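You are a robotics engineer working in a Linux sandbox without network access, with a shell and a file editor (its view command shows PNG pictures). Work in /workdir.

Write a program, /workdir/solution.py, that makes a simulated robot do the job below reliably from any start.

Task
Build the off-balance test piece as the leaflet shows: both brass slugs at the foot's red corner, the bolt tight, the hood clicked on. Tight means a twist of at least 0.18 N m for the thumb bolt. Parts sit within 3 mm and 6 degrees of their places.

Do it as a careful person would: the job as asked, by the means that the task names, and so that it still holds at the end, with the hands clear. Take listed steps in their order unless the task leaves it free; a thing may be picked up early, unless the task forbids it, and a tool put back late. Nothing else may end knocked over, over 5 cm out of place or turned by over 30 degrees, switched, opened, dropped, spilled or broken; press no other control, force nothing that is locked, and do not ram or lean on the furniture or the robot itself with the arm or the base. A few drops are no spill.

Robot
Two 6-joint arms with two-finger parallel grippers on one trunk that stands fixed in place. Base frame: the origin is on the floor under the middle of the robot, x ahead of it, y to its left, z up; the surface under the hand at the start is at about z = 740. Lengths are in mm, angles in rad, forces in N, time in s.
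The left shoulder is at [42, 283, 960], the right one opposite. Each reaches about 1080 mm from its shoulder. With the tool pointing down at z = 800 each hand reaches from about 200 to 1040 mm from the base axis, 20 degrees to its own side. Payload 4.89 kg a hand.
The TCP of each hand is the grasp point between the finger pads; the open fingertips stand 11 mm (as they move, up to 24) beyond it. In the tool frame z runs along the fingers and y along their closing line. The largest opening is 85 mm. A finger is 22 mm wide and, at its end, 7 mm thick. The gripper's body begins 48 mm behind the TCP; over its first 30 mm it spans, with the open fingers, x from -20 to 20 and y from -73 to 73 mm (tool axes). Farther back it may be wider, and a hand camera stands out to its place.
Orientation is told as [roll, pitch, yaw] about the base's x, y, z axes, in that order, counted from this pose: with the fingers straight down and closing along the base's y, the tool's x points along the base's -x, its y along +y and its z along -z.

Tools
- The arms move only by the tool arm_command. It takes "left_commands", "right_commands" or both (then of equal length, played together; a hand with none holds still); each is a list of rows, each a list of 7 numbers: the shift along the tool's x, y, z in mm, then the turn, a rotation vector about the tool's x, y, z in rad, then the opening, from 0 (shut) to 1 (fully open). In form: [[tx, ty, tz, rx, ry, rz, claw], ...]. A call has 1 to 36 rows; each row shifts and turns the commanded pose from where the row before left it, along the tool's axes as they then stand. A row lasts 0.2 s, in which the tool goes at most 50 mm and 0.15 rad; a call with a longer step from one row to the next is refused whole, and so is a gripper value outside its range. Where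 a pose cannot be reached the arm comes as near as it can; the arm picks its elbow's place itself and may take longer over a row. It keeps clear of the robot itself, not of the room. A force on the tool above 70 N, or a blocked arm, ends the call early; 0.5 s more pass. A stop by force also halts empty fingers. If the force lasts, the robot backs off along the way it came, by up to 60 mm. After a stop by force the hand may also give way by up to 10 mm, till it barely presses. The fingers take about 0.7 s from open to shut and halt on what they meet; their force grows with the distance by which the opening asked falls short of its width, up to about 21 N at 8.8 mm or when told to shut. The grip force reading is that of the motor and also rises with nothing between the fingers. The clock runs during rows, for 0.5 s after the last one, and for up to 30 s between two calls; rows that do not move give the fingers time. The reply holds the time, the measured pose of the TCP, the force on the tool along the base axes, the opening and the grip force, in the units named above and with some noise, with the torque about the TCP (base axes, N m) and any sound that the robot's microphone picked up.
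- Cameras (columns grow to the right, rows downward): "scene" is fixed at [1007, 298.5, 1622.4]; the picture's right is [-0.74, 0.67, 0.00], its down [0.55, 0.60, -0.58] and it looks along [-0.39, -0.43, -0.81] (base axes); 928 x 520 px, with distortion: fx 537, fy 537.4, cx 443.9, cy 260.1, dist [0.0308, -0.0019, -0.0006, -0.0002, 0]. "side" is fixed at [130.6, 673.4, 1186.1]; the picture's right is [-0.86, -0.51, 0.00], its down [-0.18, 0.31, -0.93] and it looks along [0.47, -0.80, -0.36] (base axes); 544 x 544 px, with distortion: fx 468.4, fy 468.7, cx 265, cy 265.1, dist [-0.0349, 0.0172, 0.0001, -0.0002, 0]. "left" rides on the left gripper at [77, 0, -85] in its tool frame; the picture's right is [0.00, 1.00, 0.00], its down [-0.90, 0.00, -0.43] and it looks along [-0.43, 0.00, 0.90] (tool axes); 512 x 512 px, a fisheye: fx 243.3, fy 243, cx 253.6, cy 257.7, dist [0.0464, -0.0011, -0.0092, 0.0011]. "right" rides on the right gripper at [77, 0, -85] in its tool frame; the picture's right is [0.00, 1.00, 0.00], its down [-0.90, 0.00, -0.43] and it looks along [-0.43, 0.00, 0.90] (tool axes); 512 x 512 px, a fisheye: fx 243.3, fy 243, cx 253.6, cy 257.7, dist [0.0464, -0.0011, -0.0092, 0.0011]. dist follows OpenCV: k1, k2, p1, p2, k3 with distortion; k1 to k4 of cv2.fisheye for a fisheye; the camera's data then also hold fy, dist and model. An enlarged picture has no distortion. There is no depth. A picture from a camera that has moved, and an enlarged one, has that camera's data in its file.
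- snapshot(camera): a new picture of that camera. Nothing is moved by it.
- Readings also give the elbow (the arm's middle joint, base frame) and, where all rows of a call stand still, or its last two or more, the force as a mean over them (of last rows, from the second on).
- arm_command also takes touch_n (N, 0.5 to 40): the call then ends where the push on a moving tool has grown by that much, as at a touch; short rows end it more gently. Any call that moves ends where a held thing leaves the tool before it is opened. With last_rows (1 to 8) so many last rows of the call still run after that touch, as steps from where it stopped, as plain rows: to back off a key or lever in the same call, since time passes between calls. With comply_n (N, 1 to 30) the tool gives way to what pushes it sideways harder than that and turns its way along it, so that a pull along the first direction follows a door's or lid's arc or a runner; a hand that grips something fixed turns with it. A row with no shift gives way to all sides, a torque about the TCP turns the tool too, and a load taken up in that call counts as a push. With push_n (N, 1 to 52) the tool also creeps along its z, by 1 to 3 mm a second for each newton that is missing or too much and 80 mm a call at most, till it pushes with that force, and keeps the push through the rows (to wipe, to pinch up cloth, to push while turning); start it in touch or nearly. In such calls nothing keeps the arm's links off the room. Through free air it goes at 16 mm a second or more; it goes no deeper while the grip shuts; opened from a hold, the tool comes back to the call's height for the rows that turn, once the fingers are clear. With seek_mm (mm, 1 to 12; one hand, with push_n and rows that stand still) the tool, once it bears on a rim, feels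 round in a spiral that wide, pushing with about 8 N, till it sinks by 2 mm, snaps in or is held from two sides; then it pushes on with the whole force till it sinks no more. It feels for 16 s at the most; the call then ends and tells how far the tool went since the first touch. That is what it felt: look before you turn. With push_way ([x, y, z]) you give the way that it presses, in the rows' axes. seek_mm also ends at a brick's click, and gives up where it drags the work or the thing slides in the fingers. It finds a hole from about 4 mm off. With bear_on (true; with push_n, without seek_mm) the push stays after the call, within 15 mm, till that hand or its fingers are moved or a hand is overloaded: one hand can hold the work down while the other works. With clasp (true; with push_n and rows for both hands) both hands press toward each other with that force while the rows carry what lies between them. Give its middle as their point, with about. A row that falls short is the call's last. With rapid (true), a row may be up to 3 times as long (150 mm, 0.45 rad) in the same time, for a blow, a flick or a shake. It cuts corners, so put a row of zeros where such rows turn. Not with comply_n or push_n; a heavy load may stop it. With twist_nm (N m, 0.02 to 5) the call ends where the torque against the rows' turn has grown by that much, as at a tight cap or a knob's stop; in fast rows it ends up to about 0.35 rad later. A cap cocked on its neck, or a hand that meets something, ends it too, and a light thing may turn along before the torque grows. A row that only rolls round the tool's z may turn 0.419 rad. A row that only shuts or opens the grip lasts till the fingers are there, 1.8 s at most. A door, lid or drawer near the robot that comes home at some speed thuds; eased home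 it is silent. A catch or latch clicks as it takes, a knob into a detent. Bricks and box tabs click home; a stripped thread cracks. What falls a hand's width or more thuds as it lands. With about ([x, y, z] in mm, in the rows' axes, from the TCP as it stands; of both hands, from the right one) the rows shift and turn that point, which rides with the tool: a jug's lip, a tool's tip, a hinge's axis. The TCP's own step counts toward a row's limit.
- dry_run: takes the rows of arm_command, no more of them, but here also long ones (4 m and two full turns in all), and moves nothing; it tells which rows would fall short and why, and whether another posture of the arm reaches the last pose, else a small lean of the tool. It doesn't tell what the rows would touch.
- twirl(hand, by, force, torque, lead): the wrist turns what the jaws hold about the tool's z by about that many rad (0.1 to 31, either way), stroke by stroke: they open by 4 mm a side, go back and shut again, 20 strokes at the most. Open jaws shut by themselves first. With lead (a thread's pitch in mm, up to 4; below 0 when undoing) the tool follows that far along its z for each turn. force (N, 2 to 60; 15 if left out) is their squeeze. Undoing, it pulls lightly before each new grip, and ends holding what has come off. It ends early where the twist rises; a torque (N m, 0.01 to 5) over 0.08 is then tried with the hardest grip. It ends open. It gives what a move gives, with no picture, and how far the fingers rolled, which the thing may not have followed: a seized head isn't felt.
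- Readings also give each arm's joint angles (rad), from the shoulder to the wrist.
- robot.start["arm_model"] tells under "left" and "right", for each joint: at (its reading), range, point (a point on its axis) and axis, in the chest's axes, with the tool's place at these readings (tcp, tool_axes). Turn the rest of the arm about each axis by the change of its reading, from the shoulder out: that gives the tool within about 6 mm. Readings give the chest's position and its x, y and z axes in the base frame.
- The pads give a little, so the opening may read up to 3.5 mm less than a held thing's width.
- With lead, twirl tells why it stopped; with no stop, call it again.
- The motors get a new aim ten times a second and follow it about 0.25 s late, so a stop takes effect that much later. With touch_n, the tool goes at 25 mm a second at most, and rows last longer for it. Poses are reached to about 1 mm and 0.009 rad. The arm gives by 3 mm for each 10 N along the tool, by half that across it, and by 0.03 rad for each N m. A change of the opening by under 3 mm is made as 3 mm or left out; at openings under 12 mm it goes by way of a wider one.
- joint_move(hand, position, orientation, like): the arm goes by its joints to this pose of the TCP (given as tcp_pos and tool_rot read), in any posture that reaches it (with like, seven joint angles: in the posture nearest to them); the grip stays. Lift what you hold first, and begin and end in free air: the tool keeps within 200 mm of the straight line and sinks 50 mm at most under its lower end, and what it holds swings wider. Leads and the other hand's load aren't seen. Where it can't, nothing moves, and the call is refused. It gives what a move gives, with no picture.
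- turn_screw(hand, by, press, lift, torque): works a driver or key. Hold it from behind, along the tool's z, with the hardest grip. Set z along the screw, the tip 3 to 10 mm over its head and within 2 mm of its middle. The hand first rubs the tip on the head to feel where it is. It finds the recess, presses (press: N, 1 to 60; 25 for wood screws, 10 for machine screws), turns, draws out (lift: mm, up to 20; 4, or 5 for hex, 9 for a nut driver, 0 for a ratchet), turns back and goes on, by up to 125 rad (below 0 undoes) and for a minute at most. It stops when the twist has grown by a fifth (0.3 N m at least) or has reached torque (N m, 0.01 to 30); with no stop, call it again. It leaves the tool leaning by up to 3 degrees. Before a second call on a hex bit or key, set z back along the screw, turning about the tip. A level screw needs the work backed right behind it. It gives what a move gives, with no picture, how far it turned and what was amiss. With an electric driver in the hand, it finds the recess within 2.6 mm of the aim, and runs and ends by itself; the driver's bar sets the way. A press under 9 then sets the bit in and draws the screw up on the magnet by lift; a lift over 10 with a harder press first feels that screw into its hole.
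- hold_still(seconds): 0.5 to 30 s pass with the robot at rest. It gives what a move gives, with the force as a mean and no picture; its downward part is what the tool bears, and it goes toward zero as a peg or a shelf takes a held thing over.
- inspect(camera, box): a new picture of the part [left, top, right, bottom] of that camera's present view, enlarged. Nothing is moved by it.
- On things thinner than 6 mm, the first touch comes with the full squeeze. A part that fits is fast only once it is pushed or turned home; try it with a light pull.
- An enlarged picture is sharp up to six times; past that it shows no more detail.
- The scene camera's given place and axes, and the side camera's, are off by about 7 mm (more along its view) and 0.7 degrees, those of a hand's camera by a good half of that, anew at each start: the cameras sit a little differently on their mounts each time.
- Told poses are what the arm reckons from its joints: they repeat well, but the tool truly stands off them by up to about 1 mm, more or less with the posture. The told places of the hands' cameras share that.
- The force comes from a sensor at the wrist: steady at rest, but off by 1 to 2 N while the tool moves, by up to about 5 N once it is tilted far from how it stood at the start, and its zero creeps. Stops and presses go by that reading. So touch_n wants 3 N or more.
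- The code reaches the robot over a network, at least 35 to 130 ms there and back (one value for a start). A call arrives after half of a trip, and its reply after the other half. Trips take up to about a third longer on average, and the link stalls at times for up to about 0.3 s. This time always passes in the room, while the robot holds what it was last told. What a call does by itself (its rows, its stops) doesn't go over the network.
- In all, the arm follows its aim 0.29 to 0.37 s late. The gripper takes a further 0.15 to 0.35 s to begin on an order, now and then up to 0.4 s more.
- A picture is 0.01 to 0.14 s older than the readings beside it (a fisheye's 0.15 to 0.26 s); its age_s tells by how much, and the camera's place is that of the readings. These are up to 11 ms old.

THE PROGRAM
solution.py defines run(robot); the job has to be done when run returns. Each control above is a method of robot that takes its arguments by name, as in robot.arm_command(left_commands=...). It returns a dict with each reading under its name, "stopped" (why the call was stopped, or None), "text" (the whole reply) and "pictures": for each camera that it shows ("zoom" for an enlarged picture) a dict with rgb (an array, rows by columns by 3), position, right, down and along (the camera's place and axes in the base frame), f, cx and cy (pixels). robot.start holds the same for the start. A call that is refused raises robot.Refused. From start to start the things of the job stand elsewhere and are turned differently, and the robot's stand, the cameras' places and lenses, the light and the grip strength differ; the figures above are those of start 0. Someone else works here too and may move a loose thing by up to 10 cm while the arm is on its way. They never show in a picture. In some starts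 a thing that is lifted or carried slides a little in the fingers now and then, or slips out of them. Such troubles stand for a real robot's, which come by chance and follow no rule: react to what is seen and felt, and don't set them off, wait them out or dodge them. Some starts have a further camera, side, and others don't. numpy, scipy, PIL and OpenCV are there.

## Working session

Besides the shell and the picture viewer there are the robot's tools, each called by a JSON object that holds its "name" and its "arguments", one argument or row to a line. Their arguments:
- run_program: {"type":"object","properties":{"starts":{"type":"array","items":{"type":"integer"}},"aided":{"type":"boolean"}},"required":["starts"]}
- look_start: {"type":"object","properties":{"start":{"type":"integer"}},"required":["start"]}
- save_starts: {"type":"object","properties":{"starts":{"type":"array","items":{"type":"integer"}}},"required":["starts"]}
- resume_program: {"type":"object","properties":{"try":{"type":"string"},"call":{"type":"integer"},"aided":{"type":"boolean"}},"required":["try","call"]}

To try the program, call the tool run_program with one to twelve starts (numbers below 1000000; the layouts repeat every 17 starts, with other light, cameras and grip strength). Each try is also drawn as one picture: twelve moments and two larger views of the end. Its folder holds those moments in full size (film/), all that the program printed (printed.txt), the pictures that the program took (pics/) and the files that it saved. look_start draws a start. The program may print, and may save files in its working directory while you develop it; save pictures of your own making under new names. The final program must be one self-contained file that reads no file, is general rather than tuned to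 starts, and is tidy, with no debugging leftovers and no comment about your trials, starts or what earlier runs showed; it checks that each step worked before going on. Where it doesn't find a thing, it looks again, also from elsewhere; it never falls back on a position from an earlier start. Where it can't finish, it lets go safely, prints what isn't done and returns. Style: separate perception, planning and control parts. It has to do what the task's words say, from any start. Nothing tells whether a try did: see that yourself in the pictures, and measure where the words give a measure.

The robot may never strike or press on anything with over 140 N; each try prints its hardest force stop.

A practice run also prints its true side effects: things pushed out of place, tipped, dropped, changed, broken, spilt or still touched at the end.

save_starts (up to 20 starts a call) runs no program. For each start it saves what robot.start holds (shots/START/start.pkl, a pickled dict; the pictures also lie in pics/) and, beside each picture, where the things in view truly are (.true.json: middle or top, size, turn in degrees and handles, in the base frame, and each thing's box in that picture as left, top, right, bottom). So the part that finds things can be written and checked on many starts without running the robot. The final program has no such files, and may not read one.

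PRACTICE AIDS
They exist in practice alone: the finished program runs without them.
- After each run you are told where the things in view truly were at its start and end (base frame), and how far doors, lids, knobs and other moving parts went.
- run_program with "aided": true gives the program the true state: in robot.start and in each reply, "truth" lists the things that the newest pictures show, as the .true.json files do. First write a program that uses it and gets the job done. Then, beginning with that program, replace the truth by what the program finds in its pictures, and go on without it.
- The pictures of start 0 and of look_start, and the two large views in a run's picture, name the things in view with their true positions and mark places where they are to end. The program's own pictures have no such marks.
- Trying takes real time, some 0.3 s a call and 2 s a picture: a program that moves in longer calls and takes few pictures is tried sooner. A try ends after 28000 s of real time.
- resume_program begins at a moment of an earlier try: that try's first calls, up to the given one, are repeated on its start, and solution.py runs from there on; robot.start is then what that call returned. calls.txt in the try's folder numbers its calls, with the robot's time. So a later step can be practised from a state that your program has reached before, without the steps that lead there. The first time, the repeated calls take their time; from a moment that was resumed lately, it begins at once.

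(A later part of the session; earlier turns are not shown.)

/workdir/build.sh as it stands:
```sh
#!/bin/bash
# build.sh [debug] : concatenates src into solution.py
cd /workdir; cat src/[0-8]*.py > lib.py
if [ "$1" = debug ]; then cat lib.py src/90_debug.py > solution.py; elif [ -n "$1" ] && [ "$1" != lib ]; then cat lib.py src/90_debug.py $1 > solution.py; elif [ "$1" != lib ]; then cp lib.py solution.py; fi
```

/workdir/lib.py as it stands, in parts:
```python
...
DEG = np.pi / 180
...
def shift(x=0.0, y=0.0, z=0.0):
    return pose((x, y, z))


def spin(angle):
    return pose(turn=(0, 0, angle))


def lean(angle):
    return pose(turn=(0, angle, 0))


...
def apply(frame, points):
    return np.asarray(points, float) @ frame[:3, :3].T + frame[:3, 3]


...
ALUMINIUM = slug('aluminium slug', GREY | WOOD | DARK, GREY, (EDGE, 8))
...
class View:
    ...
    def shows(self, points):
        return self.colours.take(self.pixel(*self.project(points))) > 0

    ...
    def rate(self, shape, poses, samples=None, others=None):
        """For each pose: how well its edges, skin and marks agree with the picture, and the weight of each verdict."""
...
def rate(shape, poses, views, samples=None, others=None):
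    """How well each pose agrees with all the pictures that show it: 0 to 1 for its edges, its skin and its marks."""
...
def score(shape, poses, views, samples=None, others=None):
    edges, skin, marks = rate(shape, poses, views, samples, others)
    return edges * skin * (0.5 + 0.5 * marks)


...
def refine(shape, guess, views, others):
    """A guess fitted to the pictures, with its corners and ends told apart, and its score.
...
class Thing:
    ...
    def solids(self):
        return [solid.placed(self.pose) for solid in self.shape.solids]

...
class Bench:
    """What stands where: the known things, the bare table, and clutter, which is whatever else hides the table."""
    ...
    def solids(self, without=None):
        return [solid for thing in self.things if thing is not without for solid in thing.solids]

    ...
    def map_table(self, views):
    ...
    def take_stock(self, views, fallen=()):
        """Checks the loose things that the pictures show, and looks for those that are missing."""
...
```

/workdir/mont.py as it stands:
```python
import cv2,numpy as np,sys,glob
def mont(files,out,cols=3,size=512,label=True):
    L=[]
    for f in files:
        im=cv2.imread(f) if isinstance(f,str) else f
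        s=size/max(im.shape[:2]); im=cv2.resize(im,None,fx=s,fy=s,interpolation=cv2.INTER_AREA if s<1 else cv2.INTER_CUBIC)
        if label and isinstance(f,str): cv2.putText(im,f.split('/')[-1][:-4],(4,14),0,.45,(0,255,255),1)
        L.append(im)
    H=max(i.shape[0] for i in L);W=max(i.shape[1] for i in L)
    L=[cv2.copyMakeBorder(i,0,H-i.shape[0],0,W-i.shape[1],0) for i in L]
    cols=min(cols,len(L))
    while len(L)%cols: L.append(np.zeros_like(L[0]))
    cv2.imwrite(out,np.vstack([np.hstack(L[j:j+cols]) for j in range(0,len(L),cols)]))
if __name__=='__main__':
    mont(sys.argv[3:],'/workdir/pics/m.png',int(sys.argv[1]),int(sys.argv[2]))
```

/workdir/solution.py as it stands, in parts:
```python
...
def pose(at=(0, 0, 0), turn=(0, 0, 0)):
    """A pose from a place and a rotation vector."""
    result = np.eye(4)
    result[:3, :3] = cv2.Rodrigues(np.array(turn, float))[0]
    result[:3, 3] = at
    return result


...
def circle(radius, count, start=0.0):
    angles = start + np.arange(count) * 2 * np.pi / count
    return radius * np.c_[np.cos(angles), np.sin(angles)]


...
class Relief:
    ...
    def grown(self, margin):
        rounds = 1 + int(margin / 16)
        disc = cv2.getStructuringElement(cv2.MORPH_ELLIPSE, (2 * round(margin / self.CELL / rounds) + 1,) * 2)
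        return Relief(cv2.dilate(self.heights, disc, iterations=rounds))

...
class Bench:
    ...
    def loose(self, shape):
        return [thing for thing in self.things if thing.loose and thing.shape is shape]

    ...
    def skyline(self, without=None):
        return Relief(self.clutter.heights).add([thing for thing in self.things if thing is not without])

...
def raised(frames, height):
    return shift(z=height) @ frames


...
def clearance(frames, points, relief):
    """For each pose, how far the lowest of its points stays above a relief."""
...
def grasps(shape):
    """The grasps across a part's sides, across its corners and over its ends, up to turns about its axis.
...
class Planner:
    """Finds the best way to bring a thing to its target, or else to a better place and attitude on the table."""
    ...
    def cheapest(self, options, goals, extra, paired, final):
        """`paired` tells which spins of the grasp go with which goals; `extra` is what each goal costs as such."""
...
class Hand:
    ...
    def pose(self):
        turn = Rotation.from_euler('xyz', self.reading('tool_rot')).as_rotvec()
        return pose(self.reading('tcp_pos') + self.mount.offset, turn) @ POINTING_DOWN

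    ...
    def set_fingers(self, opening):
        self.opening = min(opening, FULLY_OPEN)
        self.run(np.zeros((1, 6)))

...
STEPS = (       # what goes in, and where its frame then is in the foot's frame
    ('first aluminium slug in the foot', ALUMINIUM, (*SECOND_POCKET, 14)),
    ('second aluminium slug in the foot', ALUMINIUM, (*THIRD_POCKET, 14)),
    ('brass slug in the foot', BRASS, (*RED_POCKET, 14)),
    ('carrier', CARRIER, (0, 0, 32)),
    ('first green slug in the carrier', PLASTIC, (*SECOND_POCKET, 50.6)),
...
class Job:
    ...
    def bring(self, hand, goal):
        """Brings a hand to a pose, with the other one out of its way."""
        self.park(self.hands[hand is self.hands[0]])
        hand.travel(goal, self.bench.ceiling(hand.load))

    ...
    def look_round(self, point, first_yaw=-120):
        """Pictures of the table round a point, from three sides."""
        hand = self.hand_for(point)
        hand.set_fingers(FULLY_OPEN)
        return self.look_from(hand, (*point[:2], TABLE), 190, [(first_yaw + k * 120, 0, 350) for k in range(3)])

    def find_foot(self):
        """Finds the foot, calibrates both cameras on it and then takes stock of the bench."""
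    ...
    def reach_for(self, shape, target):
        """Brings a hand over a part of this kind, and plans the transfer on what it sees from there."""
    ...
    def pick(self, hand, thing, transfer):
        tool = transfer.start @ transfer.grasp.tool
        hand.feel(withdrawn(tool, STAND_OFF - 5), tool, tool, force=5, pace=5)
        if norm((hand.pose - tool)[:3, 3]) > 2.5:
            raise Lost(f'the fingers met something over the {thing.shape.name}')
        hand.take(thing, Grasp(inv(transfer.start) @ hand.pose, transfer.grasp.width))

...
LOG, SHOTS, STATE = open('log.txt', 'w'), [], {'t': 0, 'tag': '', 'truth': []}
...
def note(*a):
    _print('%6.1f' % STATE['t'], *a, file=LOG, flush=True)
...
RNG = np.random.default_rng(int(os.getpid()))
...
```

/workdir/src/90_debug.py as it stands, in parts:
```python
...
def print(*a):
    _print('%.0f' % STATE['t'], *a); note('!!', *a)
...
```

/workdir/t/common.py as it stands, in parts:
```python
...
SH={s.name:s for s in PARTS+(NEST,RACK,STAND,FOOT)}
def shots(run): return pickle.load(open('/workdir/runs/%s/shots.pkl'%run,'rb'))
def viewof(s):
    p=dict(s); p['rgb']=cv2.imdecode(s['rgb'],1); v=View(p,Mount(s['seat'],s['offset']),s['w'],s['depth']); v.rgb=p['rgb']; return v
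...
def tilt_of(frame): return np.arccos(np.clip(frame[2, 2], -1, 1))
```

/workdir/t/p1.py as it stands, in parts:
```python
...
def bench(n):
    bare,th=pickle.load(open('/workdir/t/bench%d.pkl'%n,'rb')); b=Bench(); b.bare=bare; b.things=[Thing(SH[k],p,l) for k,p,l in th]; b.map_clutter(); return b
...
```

View /workdir/pics/m.png

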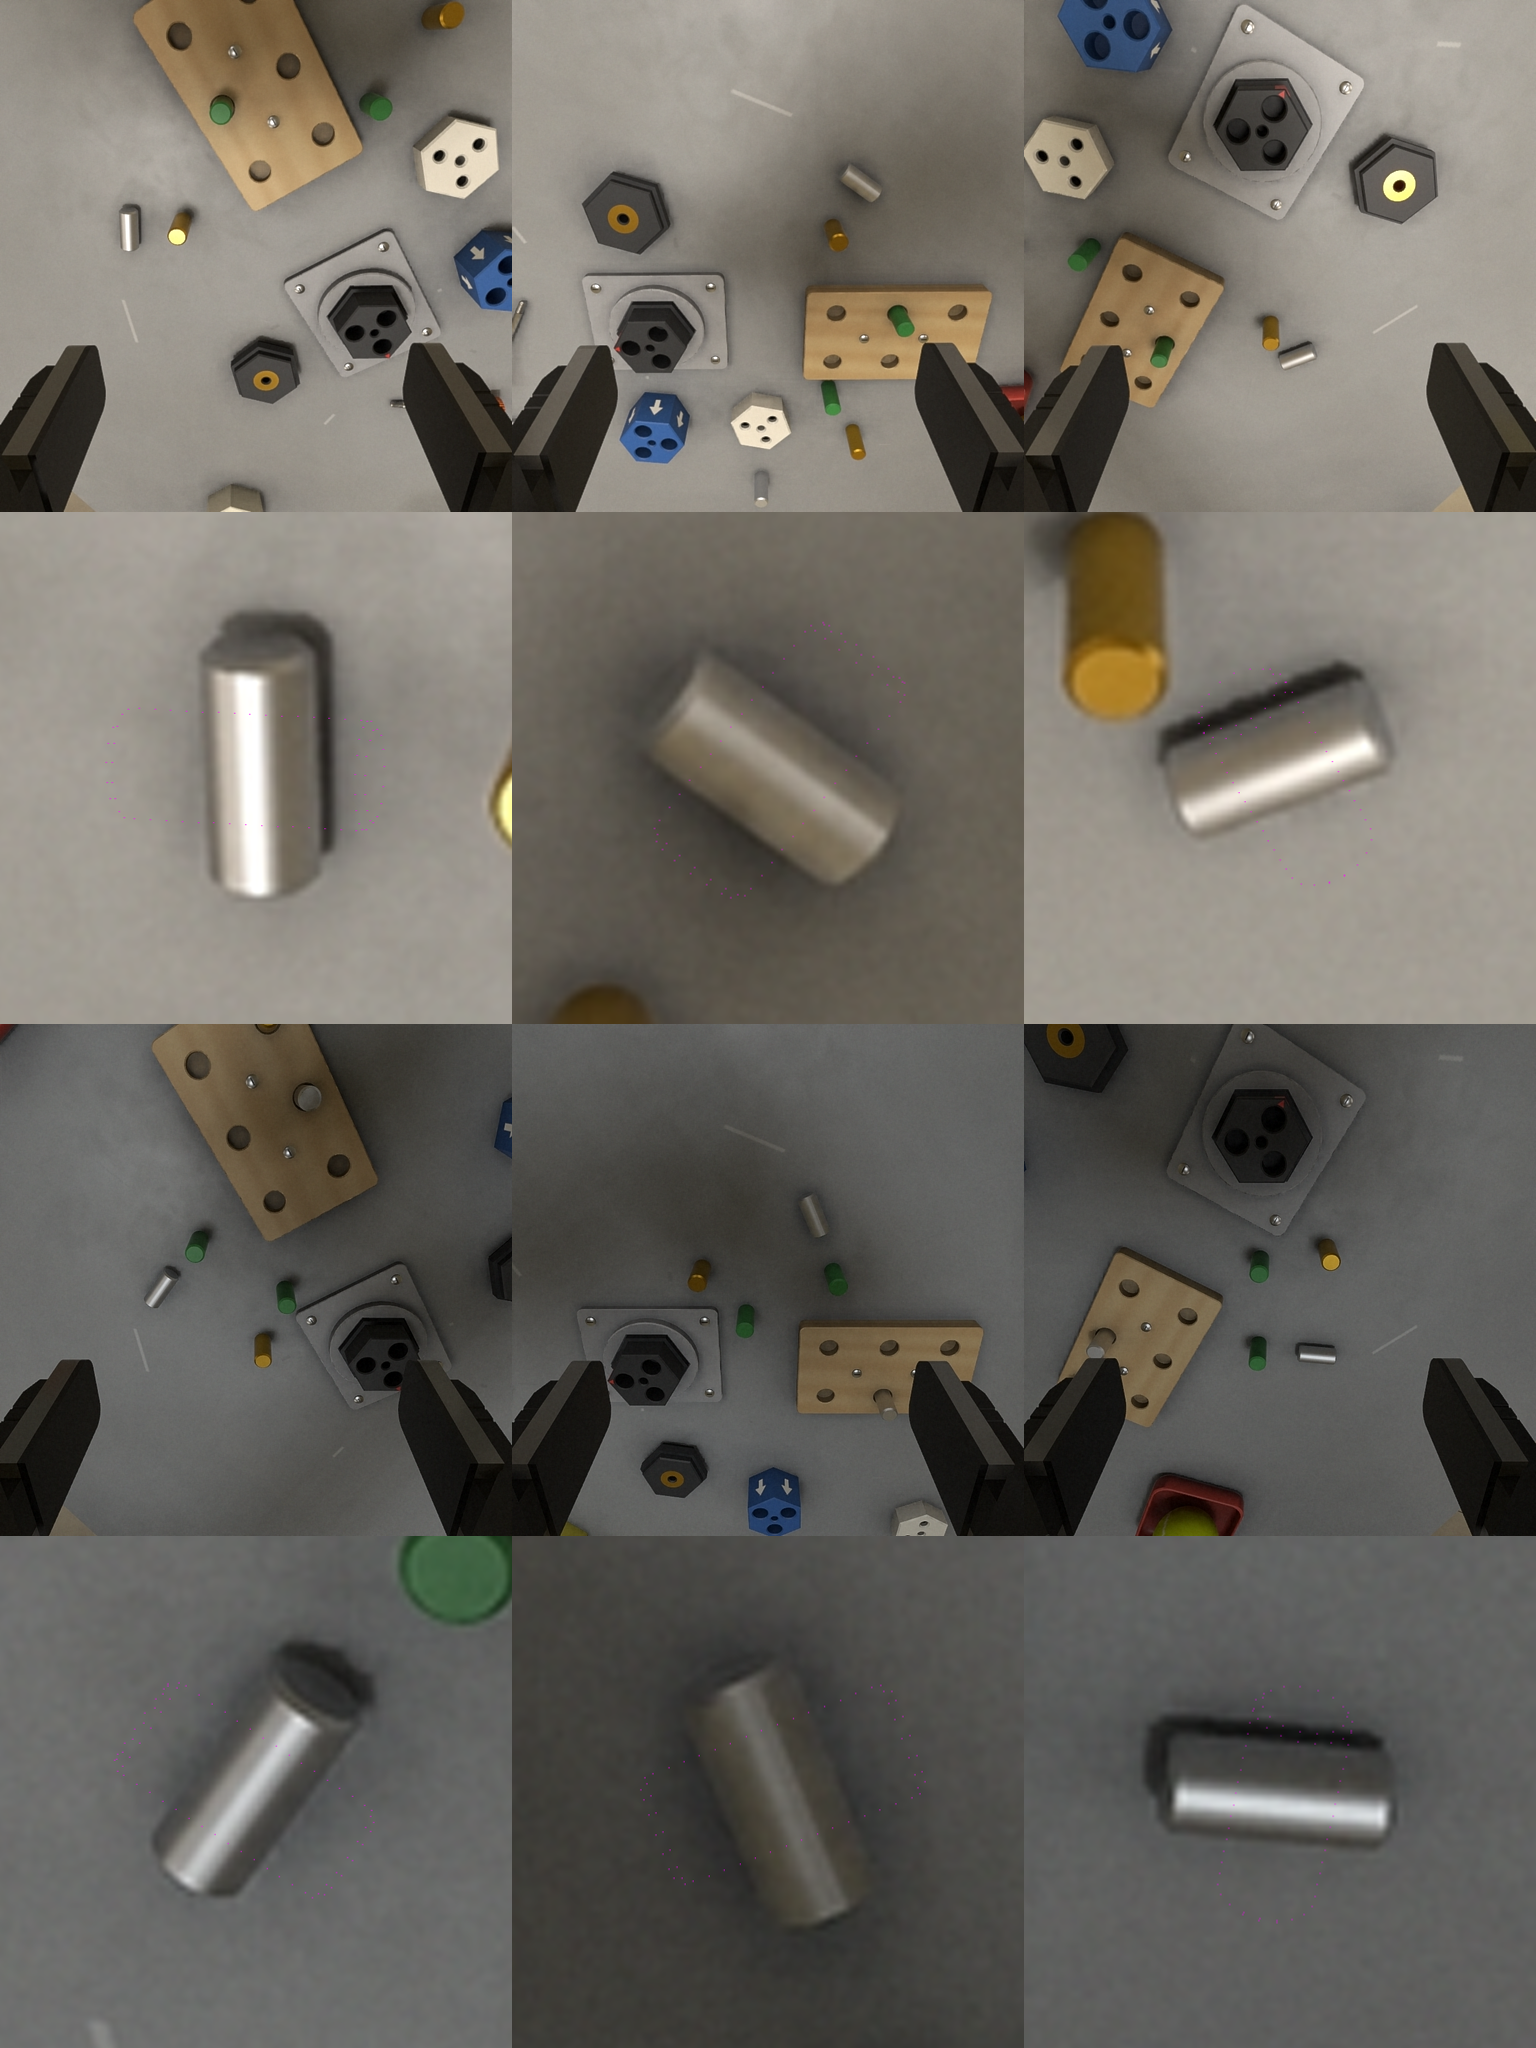

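```bash
cd /workdir/t; cat > g2.py <<'EOF'
from common import *
def case(run,idx):
    S=shots(run); V=[viewof(S[i]) for i in idx]
    b=Bench(); b.things=[Thing(SH[n],p,l) for n,p,l in S[idx[0]]['things']]
    b.map_table([viewof(s) for s in S[:14]]); return S,V,b
if __name__=='__main__':
  for run,idx,c,yaw in (('015_start58',(23,24,25),(521,61,747.2),145),('015_start60',(23,24,25),(518,32,747.2),-66)):
    S,V,b=case(run,idx)
    T=shift(*c)@spin((yaw+90)*DEG)@lean(np.pi/2)@shift(z=-16); o=b.solids()
    r,p=refine(ALUMINIUM,T,V,o); print(run,r,apply(p,ALUMINIUM.middle),[rate(ALUMINIUM,p[None],[v],others=o)[:,0] for v in V],[score(ALUMINIUM,p[None],V,k) for k in (28,110)])
    orig=search
    def spy(sh,*a,**k):
        r=orig(sh,*a,**k)
        if sh is ALUMINIUM:
            for s,p in r[:12]: m=apply(p,sh.middle); print('   %.2f'%s,m,'%.0f'%(tilt_of(p)/DEG),[int(v.shows(m[None])[0]) for v in V],[round(float(rate(sh,p[None],[v],others=o)[0,0]),2) for v in V])
        return r
    lib.search=spy; b.take_stock(V,{ALUMINIUM}); lib.search=orig
EOF
python3 g2.py
```

```text
015_start58 0.338109143027527 [520.93  60.52 747.2 ] [array([0.32, 0.98, 1.  ]), array([0.51, 0.98, 1.  ]), array([0.2 , 0.98, 1.  ])] [array([0.34]), array([0.34])]
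   0.41 [ 446.75 -239.8   751.14] 75 [1, 0, 0] [0.47, 0.0, 0.0]
   0.40 [839.99 -13.27 755.11] 55 [0, 1, 0] [0.0, 0.49, 0.0]
   0.39 [ 676.7  -150.54  753.25] 90 [0, 0, 1] [0.0, 0.0, 0.44]
   0.39 [ 675.92 -150.39  757.14] 75 [0, 0, 1] [0.0, 0.0, 0.43]
   0.37 [822.83 -12.01 755.11] 55 [0, 1, 0] [0.0, 0.41, 0.0]
   0.35 [613.58 -97.32 781.62] 90 [1, 1, 1] [0.41, 0.34, 0.29]
   0.34 [844.19 -12.29 747.25] 90 [0, 1, 0] [0.0, 0.45, 0.0]
   0.34 [ 675.59 -150.27  761.11] 55 [0, 0, 1] [0.0, 0.0, 0.38]
   0.33 [ 677.16 -150.24  763.26] 35 [0, 0, 1] [0.0, 0.0, 0.37]
   0.33 [524.64  58.02 747.25] 90 [1, 1, 1] [0.18, 0.31, 0.55]
   0.31 [845.25 -12.47 751.14] 75 [0, 1, 0] [0.0, 0.39, 0.0]
   0.31 [ 685.96 -142.41  753.25] 90 [0, 0, 1] [0.0, 0.0, 0.35]
015_start60 0.2713791679037261 [517.73  33.19 747.2 ] [array([0.32, 0.81, 1.  ]), array([0.35, 0.98, 1.  ]), array([0.2 , 0.98, 1.  ])] [array([0.27]), array([0.27])]
   0.44 [832.11 145.83 751.14] 75 [0, 1, 0] [0.0, 0.51, 0.0]
   0.36 [824.51 144.76 755.11] 55 [0, 1, 0] [0.0, 0.41, 0.0]
   0.31 [521.54  29.63 747.25] 90 [1, 1, 1] [0.17, 0.25, 0.56]
   0.29 [830.36 135.48 755.11] 55 [0, 1, 0] [0.0, 0.33, 0.0]
   0.29 [ 660.74 -128.54  778.  ] 90 [0, 0, 1] [0.0, 0.0, 0.32]
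   0.29 [820.36 156.08 755.11] 55 [0, 1, 0] [0.0, 0.33, 0.0]
   0.28 [708.18 123.82 747.25] 90 [1, 0, 1] [0.35, 0.0, 0.26]
   0.26 [687.71 104.44 769.26] 35 [1, 1, 0] [0.34, 0.19, 0.0]
   0.26 [462.22 255.73 751.14] 75 [0, 0, 1] [0.0, 0.0, 0.33]
   0.26 [522.17  27.26 751.14] 75 [1, 1, 1] [0.15, 0.11, 0.52]
   0.25 [515.36  37.99 751.14] 75 [1, 1, 1] [0.21, 0.35, 0.18]
   0.24 [589.32 247.34 756.  ] 0 [0, 0, 1] [0.0, 0.0, 0.27]
```

```bash
cd /workdir; for n in 59 54 62 53 57; do echo "=== $n"; grep -E "!!|STOCK|REFINE|TRUE|PLAN" runs/015_start$n/log.txt | grep -B4 -A6 -E "not where|no way|not go" | sed -E 's/(STOCK missing \[[^]]*\]( [a-z]{3}\[[^]]*\][0-9]*){1,2}).*/\1/' | cut -c1-175; done
```

```text
=== 59
 599.0 TRUE [649.7  69.9 747.2] [([650.0, 71.0, 747.0], -40.0, 90), ([661.0, 6.0, 747.0], 11.0, 90)]
 599.0 PLAN green slug [649.7  69.9 747.2] left table [452.    3.9 747.2] w 14 tilts 0 0 q7 [ 68.3 -25.8]
 619.0 PLAN green slug [460.  -10.  747.2] left table [460. -10. 740.] w 14 tilts 45 45 q7 [-14.3   4.1]
 626.6 REFINE green slug 0.30 [-0.1 -0.4  0.  -0.  -0.  -0.2] tilt 90.0
 626.6 !! the green slug is not where it was
 643.3 STOCK missing [] gre[465  -9 747]90 kee[746 170 749]0
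 643.3 PLAN green slug [464.7  -8.7 747.2] left table [460. 100. 740.] w 14 tilts 45 45 q7 [-14.3  -7.6]
 661.0 REFINE green slug 0.61 [-0.5 -0.3 -0.   0.   0.  -0.4] tilt 90.0
 661.0 TRUE [464.5  -8.3 747.2] [([465.0, -8.0, 747.0], 30.0, 90), ([661.0, 6.0, 747.0], 11.0, 90)]
 661.0 PLAN green slug [464.5  -8.3 747.2] left table [460. 100. 740.] w 14 tilts 45 45 q7 [-14.5  -7.6]
 681.8 PLAN green slug [460. 100. 756.] left final w 14 tilts 0 0 q7 [-6.5 -4.3]
 685.2 REFINE green slug 0.66 [ 0.  -0.1 -0.   0.  -0.  -0.7] tilt 0.0
 685.2 TRUE [459.7 100.7 756. ] [([460.0, 101.0, 756.0], 119.0, 0), ([661.0, 6.0, 747.0], 11.0, 90)]
 685.2 PLAN green slug [459.7 100.7 756. ] left final w 14 tilts 0 0 q7 [-8.7 -4.3]
 701.7 !! there is no way to take hold of the green slug
 721.1 STOCK missing [] gre[661   5 747]90 kee[746 170 749]0
 721.1 PLAN green slug [660.6   5.  747.2] right table [ 618.  -163.9  747.2] w 32.0 tilts 0 0 q7 [-13.9  16.3]
 737.6 REFINE green slug 0.72 [ 0.2  0.1 -0.   0.   0.   0. ] tilt 90.0
 737.6 TRUE [660.5   4.8 747.2] [([608.0, 7.0, 813.0], 121.0, 0), ([661.0, 6.0, 747.0], 11.0, 90)]
 737.6 PLAN green slug [660.5   4.8 747.2] right table [ 618.  -163.9  747.2] w 32.0 tilts 0 0 q7 [-14.   16.3]
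 756.4 PLAN green slug [ 610.  -150.   747.2] right table [ 610. -150.  740.] w 14 tilts 45 45 q7 [-48.1 -14.1]
=== 54
 385.2 !! injected drop of the keeper
 422.7 STOCK missing [] kee[786 -32 765]90 bol[ 592 -151  749]84
 422.7 PLAN keeper [785.8 -31.6 765.1] right table [ 790. -270.  740.] w 57.965967026638424 tilts 30 60 q7 [-119.4  -60.3]
 444.3 REFINE keeper 0.01 [  0.7  18.8  -0.  -89.    4.6 154.3] tilt 90.0
 444.3 !! the keeper is not where it was
 456.1 STOCK missing [] kee[734 163 749]180 bol[ 592 -151  749]84
 456.1 PLAN keeper [733.5 163.5 749.4] left table [790.  449.4 765.1] w 57.965967026638424 tilts 30 60 q7 [27.2 42.7]
 476.5 REFINE keeper 0.64 [ 0.3  0.1 -0.   0.  -0.   0.2] tilt 180.0
 476.5 TRUE [732.9 163.6 749.4] [([733.0, 163.0, 750.0], -74.0, 180)]
 476.5 PLAN keeper [732.9 163.6 749.4] left table [790.  449.4 765.1] w 57.965967026638424 tilts 30 60 q7 [27.8 42.7]
 496.1 PLAN keeper [790.  440.  765.1] left table [790. 440. 740.] w 57.965967026638424 tilts 45 45 q7 [93.6 56.2]
=== 62
 745.1 !! injected drop of the hood
 767.2 STOCK missing [] hoo[ 695 -204  754]0
 767.2 PLAN hood [ 694.7 -203.6  753.5] right final w 56 tilts 0 0 q7 [-37.7   5.1]
 784.3 REFINE hood 0.00 [  -0.5    0.6   -0.     0.    -0.  -118.7] tilt 0.0
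 784.3 !! the hood is not where it was
 801.3 STOCK missing [] hoo[ 655 -130  754]0
 801.3 PLAN hood [ 654.8 -130.5  753.5] right final w 56 tilts 0 0 q7 [-44.6   5.1]
 817.0 REFINE hood 0.76 [ 0.1 -0.   0.  -0.  -0.   0.1] tilt 0.0
 817.0 TRUE [ 655.4 -130.2  753.5] [([655.0, -131.0, 753.0], -150.0, 0)]
 817.0 PLAN hood [ 655.4 -130.2  753.5] right final w 56 tilts 0 0 q7 [-44.3   5.1]
 845.1 !! The test piece is built.
=== 53
 177.1 TRUE [564.1 -56.2 756. ] [([563.0, -56.0, 756.0], 21.0, 0), ([690.0, 2.0, 756.0], 111.0, 0)]
 177.1 PLAN brass slug [564.1 -56.2 756. ] right final w 14 tilts 0 0 q7 [-10.4  76.4]
 197.4 PLAN carrier [ 423.9 -169.5  758.3] right final w 50.2 tilts 0 0 q7 [ 4.  14.8]
 202.1 REFINE carrier 0.00 [ 0.6 -0.9  0.   0.   0.  -0.6] tilt 0.0
 202.1 !! the carrier is not where it was
 220.2 STOCK missing [] car[ 376 -125  758]0 gre[646   5 756]0
 220.2 PLAN carrier [ 375.8 -125.1  758.3] right final w 50.2 tilts 0 0 q7 [-4.2 14.8]
 228.1 REFINE carrier 0.67 [ 0.1  0.1  0.  -0.   0.   0. ] tilt 0.0
 228.1 TRUE [ 376.1 -125.2  758.3] [([375.0, -125.0, 759.0], 140.0, 0)]
 228.1 PLAN carrier [ 376.1 -125.2  758.3] right final w 50.2 tilts 0 0 q7 [-4.7 14.8]
 244.8 PLAN green slug [452.2 -41.5 756. ] right final w 14 tilts 0 0 q7 [-1.9 -0.6]
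=== 57
 392.7 PLAN sleeve [ 616.  -121.8  781.3] right final w 56 tilts 0 0 q7 [13.1  6.7]
 402.7 REFINE sleeve 0.74 [-0.5 -0.3 -0.   0.  -0.  -0.1] tilt 0.0
 402.7 TRUE [ 615.6 -121.8  781.3] [([616.0, -121.0, 781.0], 149.0, 0)]
 402.7 PLAN sleeve [ 615.6 -121.8  781.3] right final w 56 tilts 0 0 q7 [13.4  6.7]
 473.9 !! the sleeve does not go into its place
 484.6 PLAN sleeve [ 615.6 -121.8  781.3] right final w 56 tilts 0 0 q7 [13.4  6.7]
 487.0 REFINE sleeve 0.75 [-0.5 -0.3  0.   0.  -0.  -0.2] tilt 0.0
 487.0 TRUE [ 616.1 -122.4  781.3] [([616.0, -122.0, 781.0], 149.0, 0)]
 487.0 PLAN sleeve [ 616.1 -122.4  781.3] right final w 56 tilts 0 0 q7 [13.4  6.7]
 523.4 PLAN end plate [852.8  88.1 750.4] left final w 56 tilts 0 0 q7 [22.  -6.6]
 533.8 REFINE end plate 0.56 [ 0.2  0.1  0.  -0.  -0.  -0.4] tilt 0.0
```

```bash
cd /workdir; sed -n '/STEP sleeve/,/does not go/p' runs/015_start57/log.txt | cut -c1-200 | tail -32; cat > exp/data1.py <<'EOF'
def true_slugs():
    out = []
    for t in STATE['truth']:
        if t['name'] == 'aluminium slug':
            out.append((shift(*t['centre']) @ spin((t['yaw'] + 90) * DEG) @ lean(t['tilt'] * DEG) @ shift(z=-16), t['tilt']))
    return out
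def build(job):
    job.find_foot()
    target = job.stack[0].pose @ shift(*STEPS[0][2])
    def to_target(planner, target):
        spot = shift(*(target[:2, 3] + circle(RNG.uniform(20, 130), 1, RNG.uniform(0, 7))[0]), 830)
        options = [g for g in grasps(planner.shape) if g.cost <= 0.5]
        frames = np.array([spot @ spin(a) @ lean(b) for a in np.arange(0, 6.2, 1.04) for b in (0, np.pi / 2)])
        return planner.cheapest(options, frames, 0, True, False)
    Planner.to_target = to_target
    for k in range(7):
        try:
            job.bench.things.sort(key=lambda t: RNG.random())
            hand, thing, transfer = job.reach_for(ALUMINIUM, target)
            job.pick(hand, thing, transfer)
            goal = transfer.goal @ hand.grasp.tool
            gap = clearance(goal[None], hand.points, job.bench.skyline(thing).grown(20))[0]
            job.bring(hand, raised(goal, RNG.uniform(15, 50) - gap))
            hand.load = None; hand.set_fingers(30); hand.run(np.zeros((8, 6)))
        except Mishap as m:
            print(m)
            hand = job.hands[0] if job.hands[0].width < 80 else job.hands[1]
            hand.load = None
        job.bench.things = [t for t in job.bench.things if t.shape is not ALUMINIUM]
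        seen = []
        hook_views = job.look_round(hand.pose[:3, 3])
        for s in SHOTS[-len(hook_views):]:
            STATE['truth'] = s['truth'] or []
            seen += [p for p in true_slugs() if not any(norm(p[0][:3, 3] - q[0][:3, 3]) < 3 for q in seen)]
        note('SLUGS', [(apply(p, ALUMINIUM.middle), t) for p, t in seen])
        job.bench.things += [Thing(ALUMINIUM, p) for p, t in seen if t in (0, 90, 180)]
        if not job.bench.loose(ALUMINIUM): break
    job.done = 13
Job.build = build
_close = close_score
close_score = lambda *a: max(0.5, _close(*a))
EOF
./build.sh exp/data1.py; python3 -c "import ast;ast.parse(open('/workdir/solution.py').read())"
```

```text
 411.9 GOAL [0.2 1.1 0.  0.  0.  1.6]
 411.9 INJECT [-1.9 -2.3] 3.5999999999999996
 413.5     r 3  [692.6  -1.9 924.7] F [0.2, 0.0, -0.4] Tz 0.03 w 56.1  
 415.9     r 36 {'touch_n': 6} [692.9  -1.7 910.8] F [0.1, -0.4, 0.6] Tz 0.02 w 56.1 row 9 (right TOUCH 
 417.3     r 3 {'push_n': 8, 'comply_n': 2} [693.3  -1.8 910.5] F [-1.3, 0.0, 7.4] Tz 0.05 w 56.1  
 418.5     r 32 {'touch_n': 6, 'comply_n': 3} [693.5  -0.9 909.8] F [-0.1, -0.1, -0.8] Tz 0.01 w 56.1 row 3 (right TOUCH 
 422.5     r 3 {'push_n': 8, 'seek_mm': 3} [693.5  -2.  890.4] F [-0.5, 0.0, 1.2] Tz 0.01 w 56.1 row 3 (right it sank and bears again, or is held from two sides ['the right tool went since the first t
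 423.7     r 24 {'touch_n': 6, 'comply_n': 3} [693.5  -2.  890.3] F [0.0, 0.4, 1.2] Tz 0.01 w 56.1 row 3 (right TOUCH 
 423.7 LOWER False [ 1.1  0.4 55.4  0.5 -0.5 -0.1]
 426.3     r 9  [695.4  -0.3 925.2] F [-0.1, 0.2, -0.4] Tz 0.01 w 56.1  
 426.3   shot 49 hover
 426.3 INHAND sleeve [-0.3  0.1  0.3 -0.2 -0.3 -0. ] edges 0.62
 426.3 GOAL [-0.4 -0.3 -0.  -0.   0.   5. ]
 427.9     r 3  [693.8  -0.1 924.7] F [0.1, -0.1, -0.5] Tz 0.02 w 56.1  
 432.1     r 36 {'touch_n': 6} [694.4  -0.3 890.2] F [0.1, -0.1, 0.9] Tz 0.02 w 56.1 row 18 (right TOUCH 
 433.4     r 3 {'push_n': 8, 'comply_n': 2} [694.3  -0.3 890.1] F [-0.9, -0.8, 7.7] Tz -0.02 w 56.1  
 434.6     r 24 {'touch_n': 6, 'comply_n': 3} [694.4  -0.3 890.1] F [-0.1, 0.2, 1.1] Tz 0.01 w 56.1 row 3 (right TOUCH 
 439.8     r 3 {'push_n': 8, 'seek_mm': 3} [695.4  -0.3 853.6] F [0.2, 0.0, 1.2] Tz 0.0 w 56.1 row 3 (right it sank and bears again, or is held from two sides ['the right tool went since the first tou
 440.9     r 9 {'touch_n': 6, 'comply_n': 3} [695.4  -0.3 853.6] F [-0.1, -0.4, 1.6] Tz -0.01 w 56.1 row 3 (right TOUCH 
 440.9 LOWER False [ 1.2  0.1 18.5 -0.2 -0.1 -0.1]
 443.9     r 11  [694.7  -0.7 925.4] F [-0.8, -0.3, -0.2] Tz 0.0 w 56.1  
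 443.9   shot 50 hover
 443.9 INHAND sleeve [ 0.3  0.2  0.1 -0.   0.1  0.1] edges 0.62
 443.9 GOAL [ 0.1  0.  -0.   0.  -0.   5.1]
 445.6     r 3  [695.4   0.3 925.2] F [-0.2, -0.3, -0.5] Tz 0.01 w 56.1  
 452.8     r 36 {'touch_n': 6} [695.3  -0.5 853.8] F [-1.8, -1.1, 1.2] Tz -0.02 w 56.1 row 33 (right TOUCH 
 454.1     r 3 {'push_n': 8, 'comply_n': 2} [695.3  -0.4 853.6] F [-2.5, -1.0, 8.5] Tz -0.05 w 56.1  
 455.3     r 9 {'touch_n': 6, 'comply_n': 3} [695.4  -0.4 853.5] F [0.3, -0.3, 0.7] Tz -0.02 w 56.1 row 3 (right TOUCH 
 472.6     r 3 {'push_n': 8, 'seek_mm': 3} [695.3   1.3 852.5] F [0.6, -2.4, 6.2] Tz -0.06 w 56.1  ['the right tool went since the first touch: [0.0, 1.6, -0.7]']
 473.9     r 9 {'touch_n': 6, 'comply_n': 3} [695.6   1.5 852. ] F [-0.7, -0.3, 1.3] Tz -0.03 w 56.1 row 3 (right TOUCH 
 473.9 LOWER False [ 1.7  1.2 16.8 -0.5 -0.7 -1.7]
 473.9 !! the sleeve does not go into its place
```

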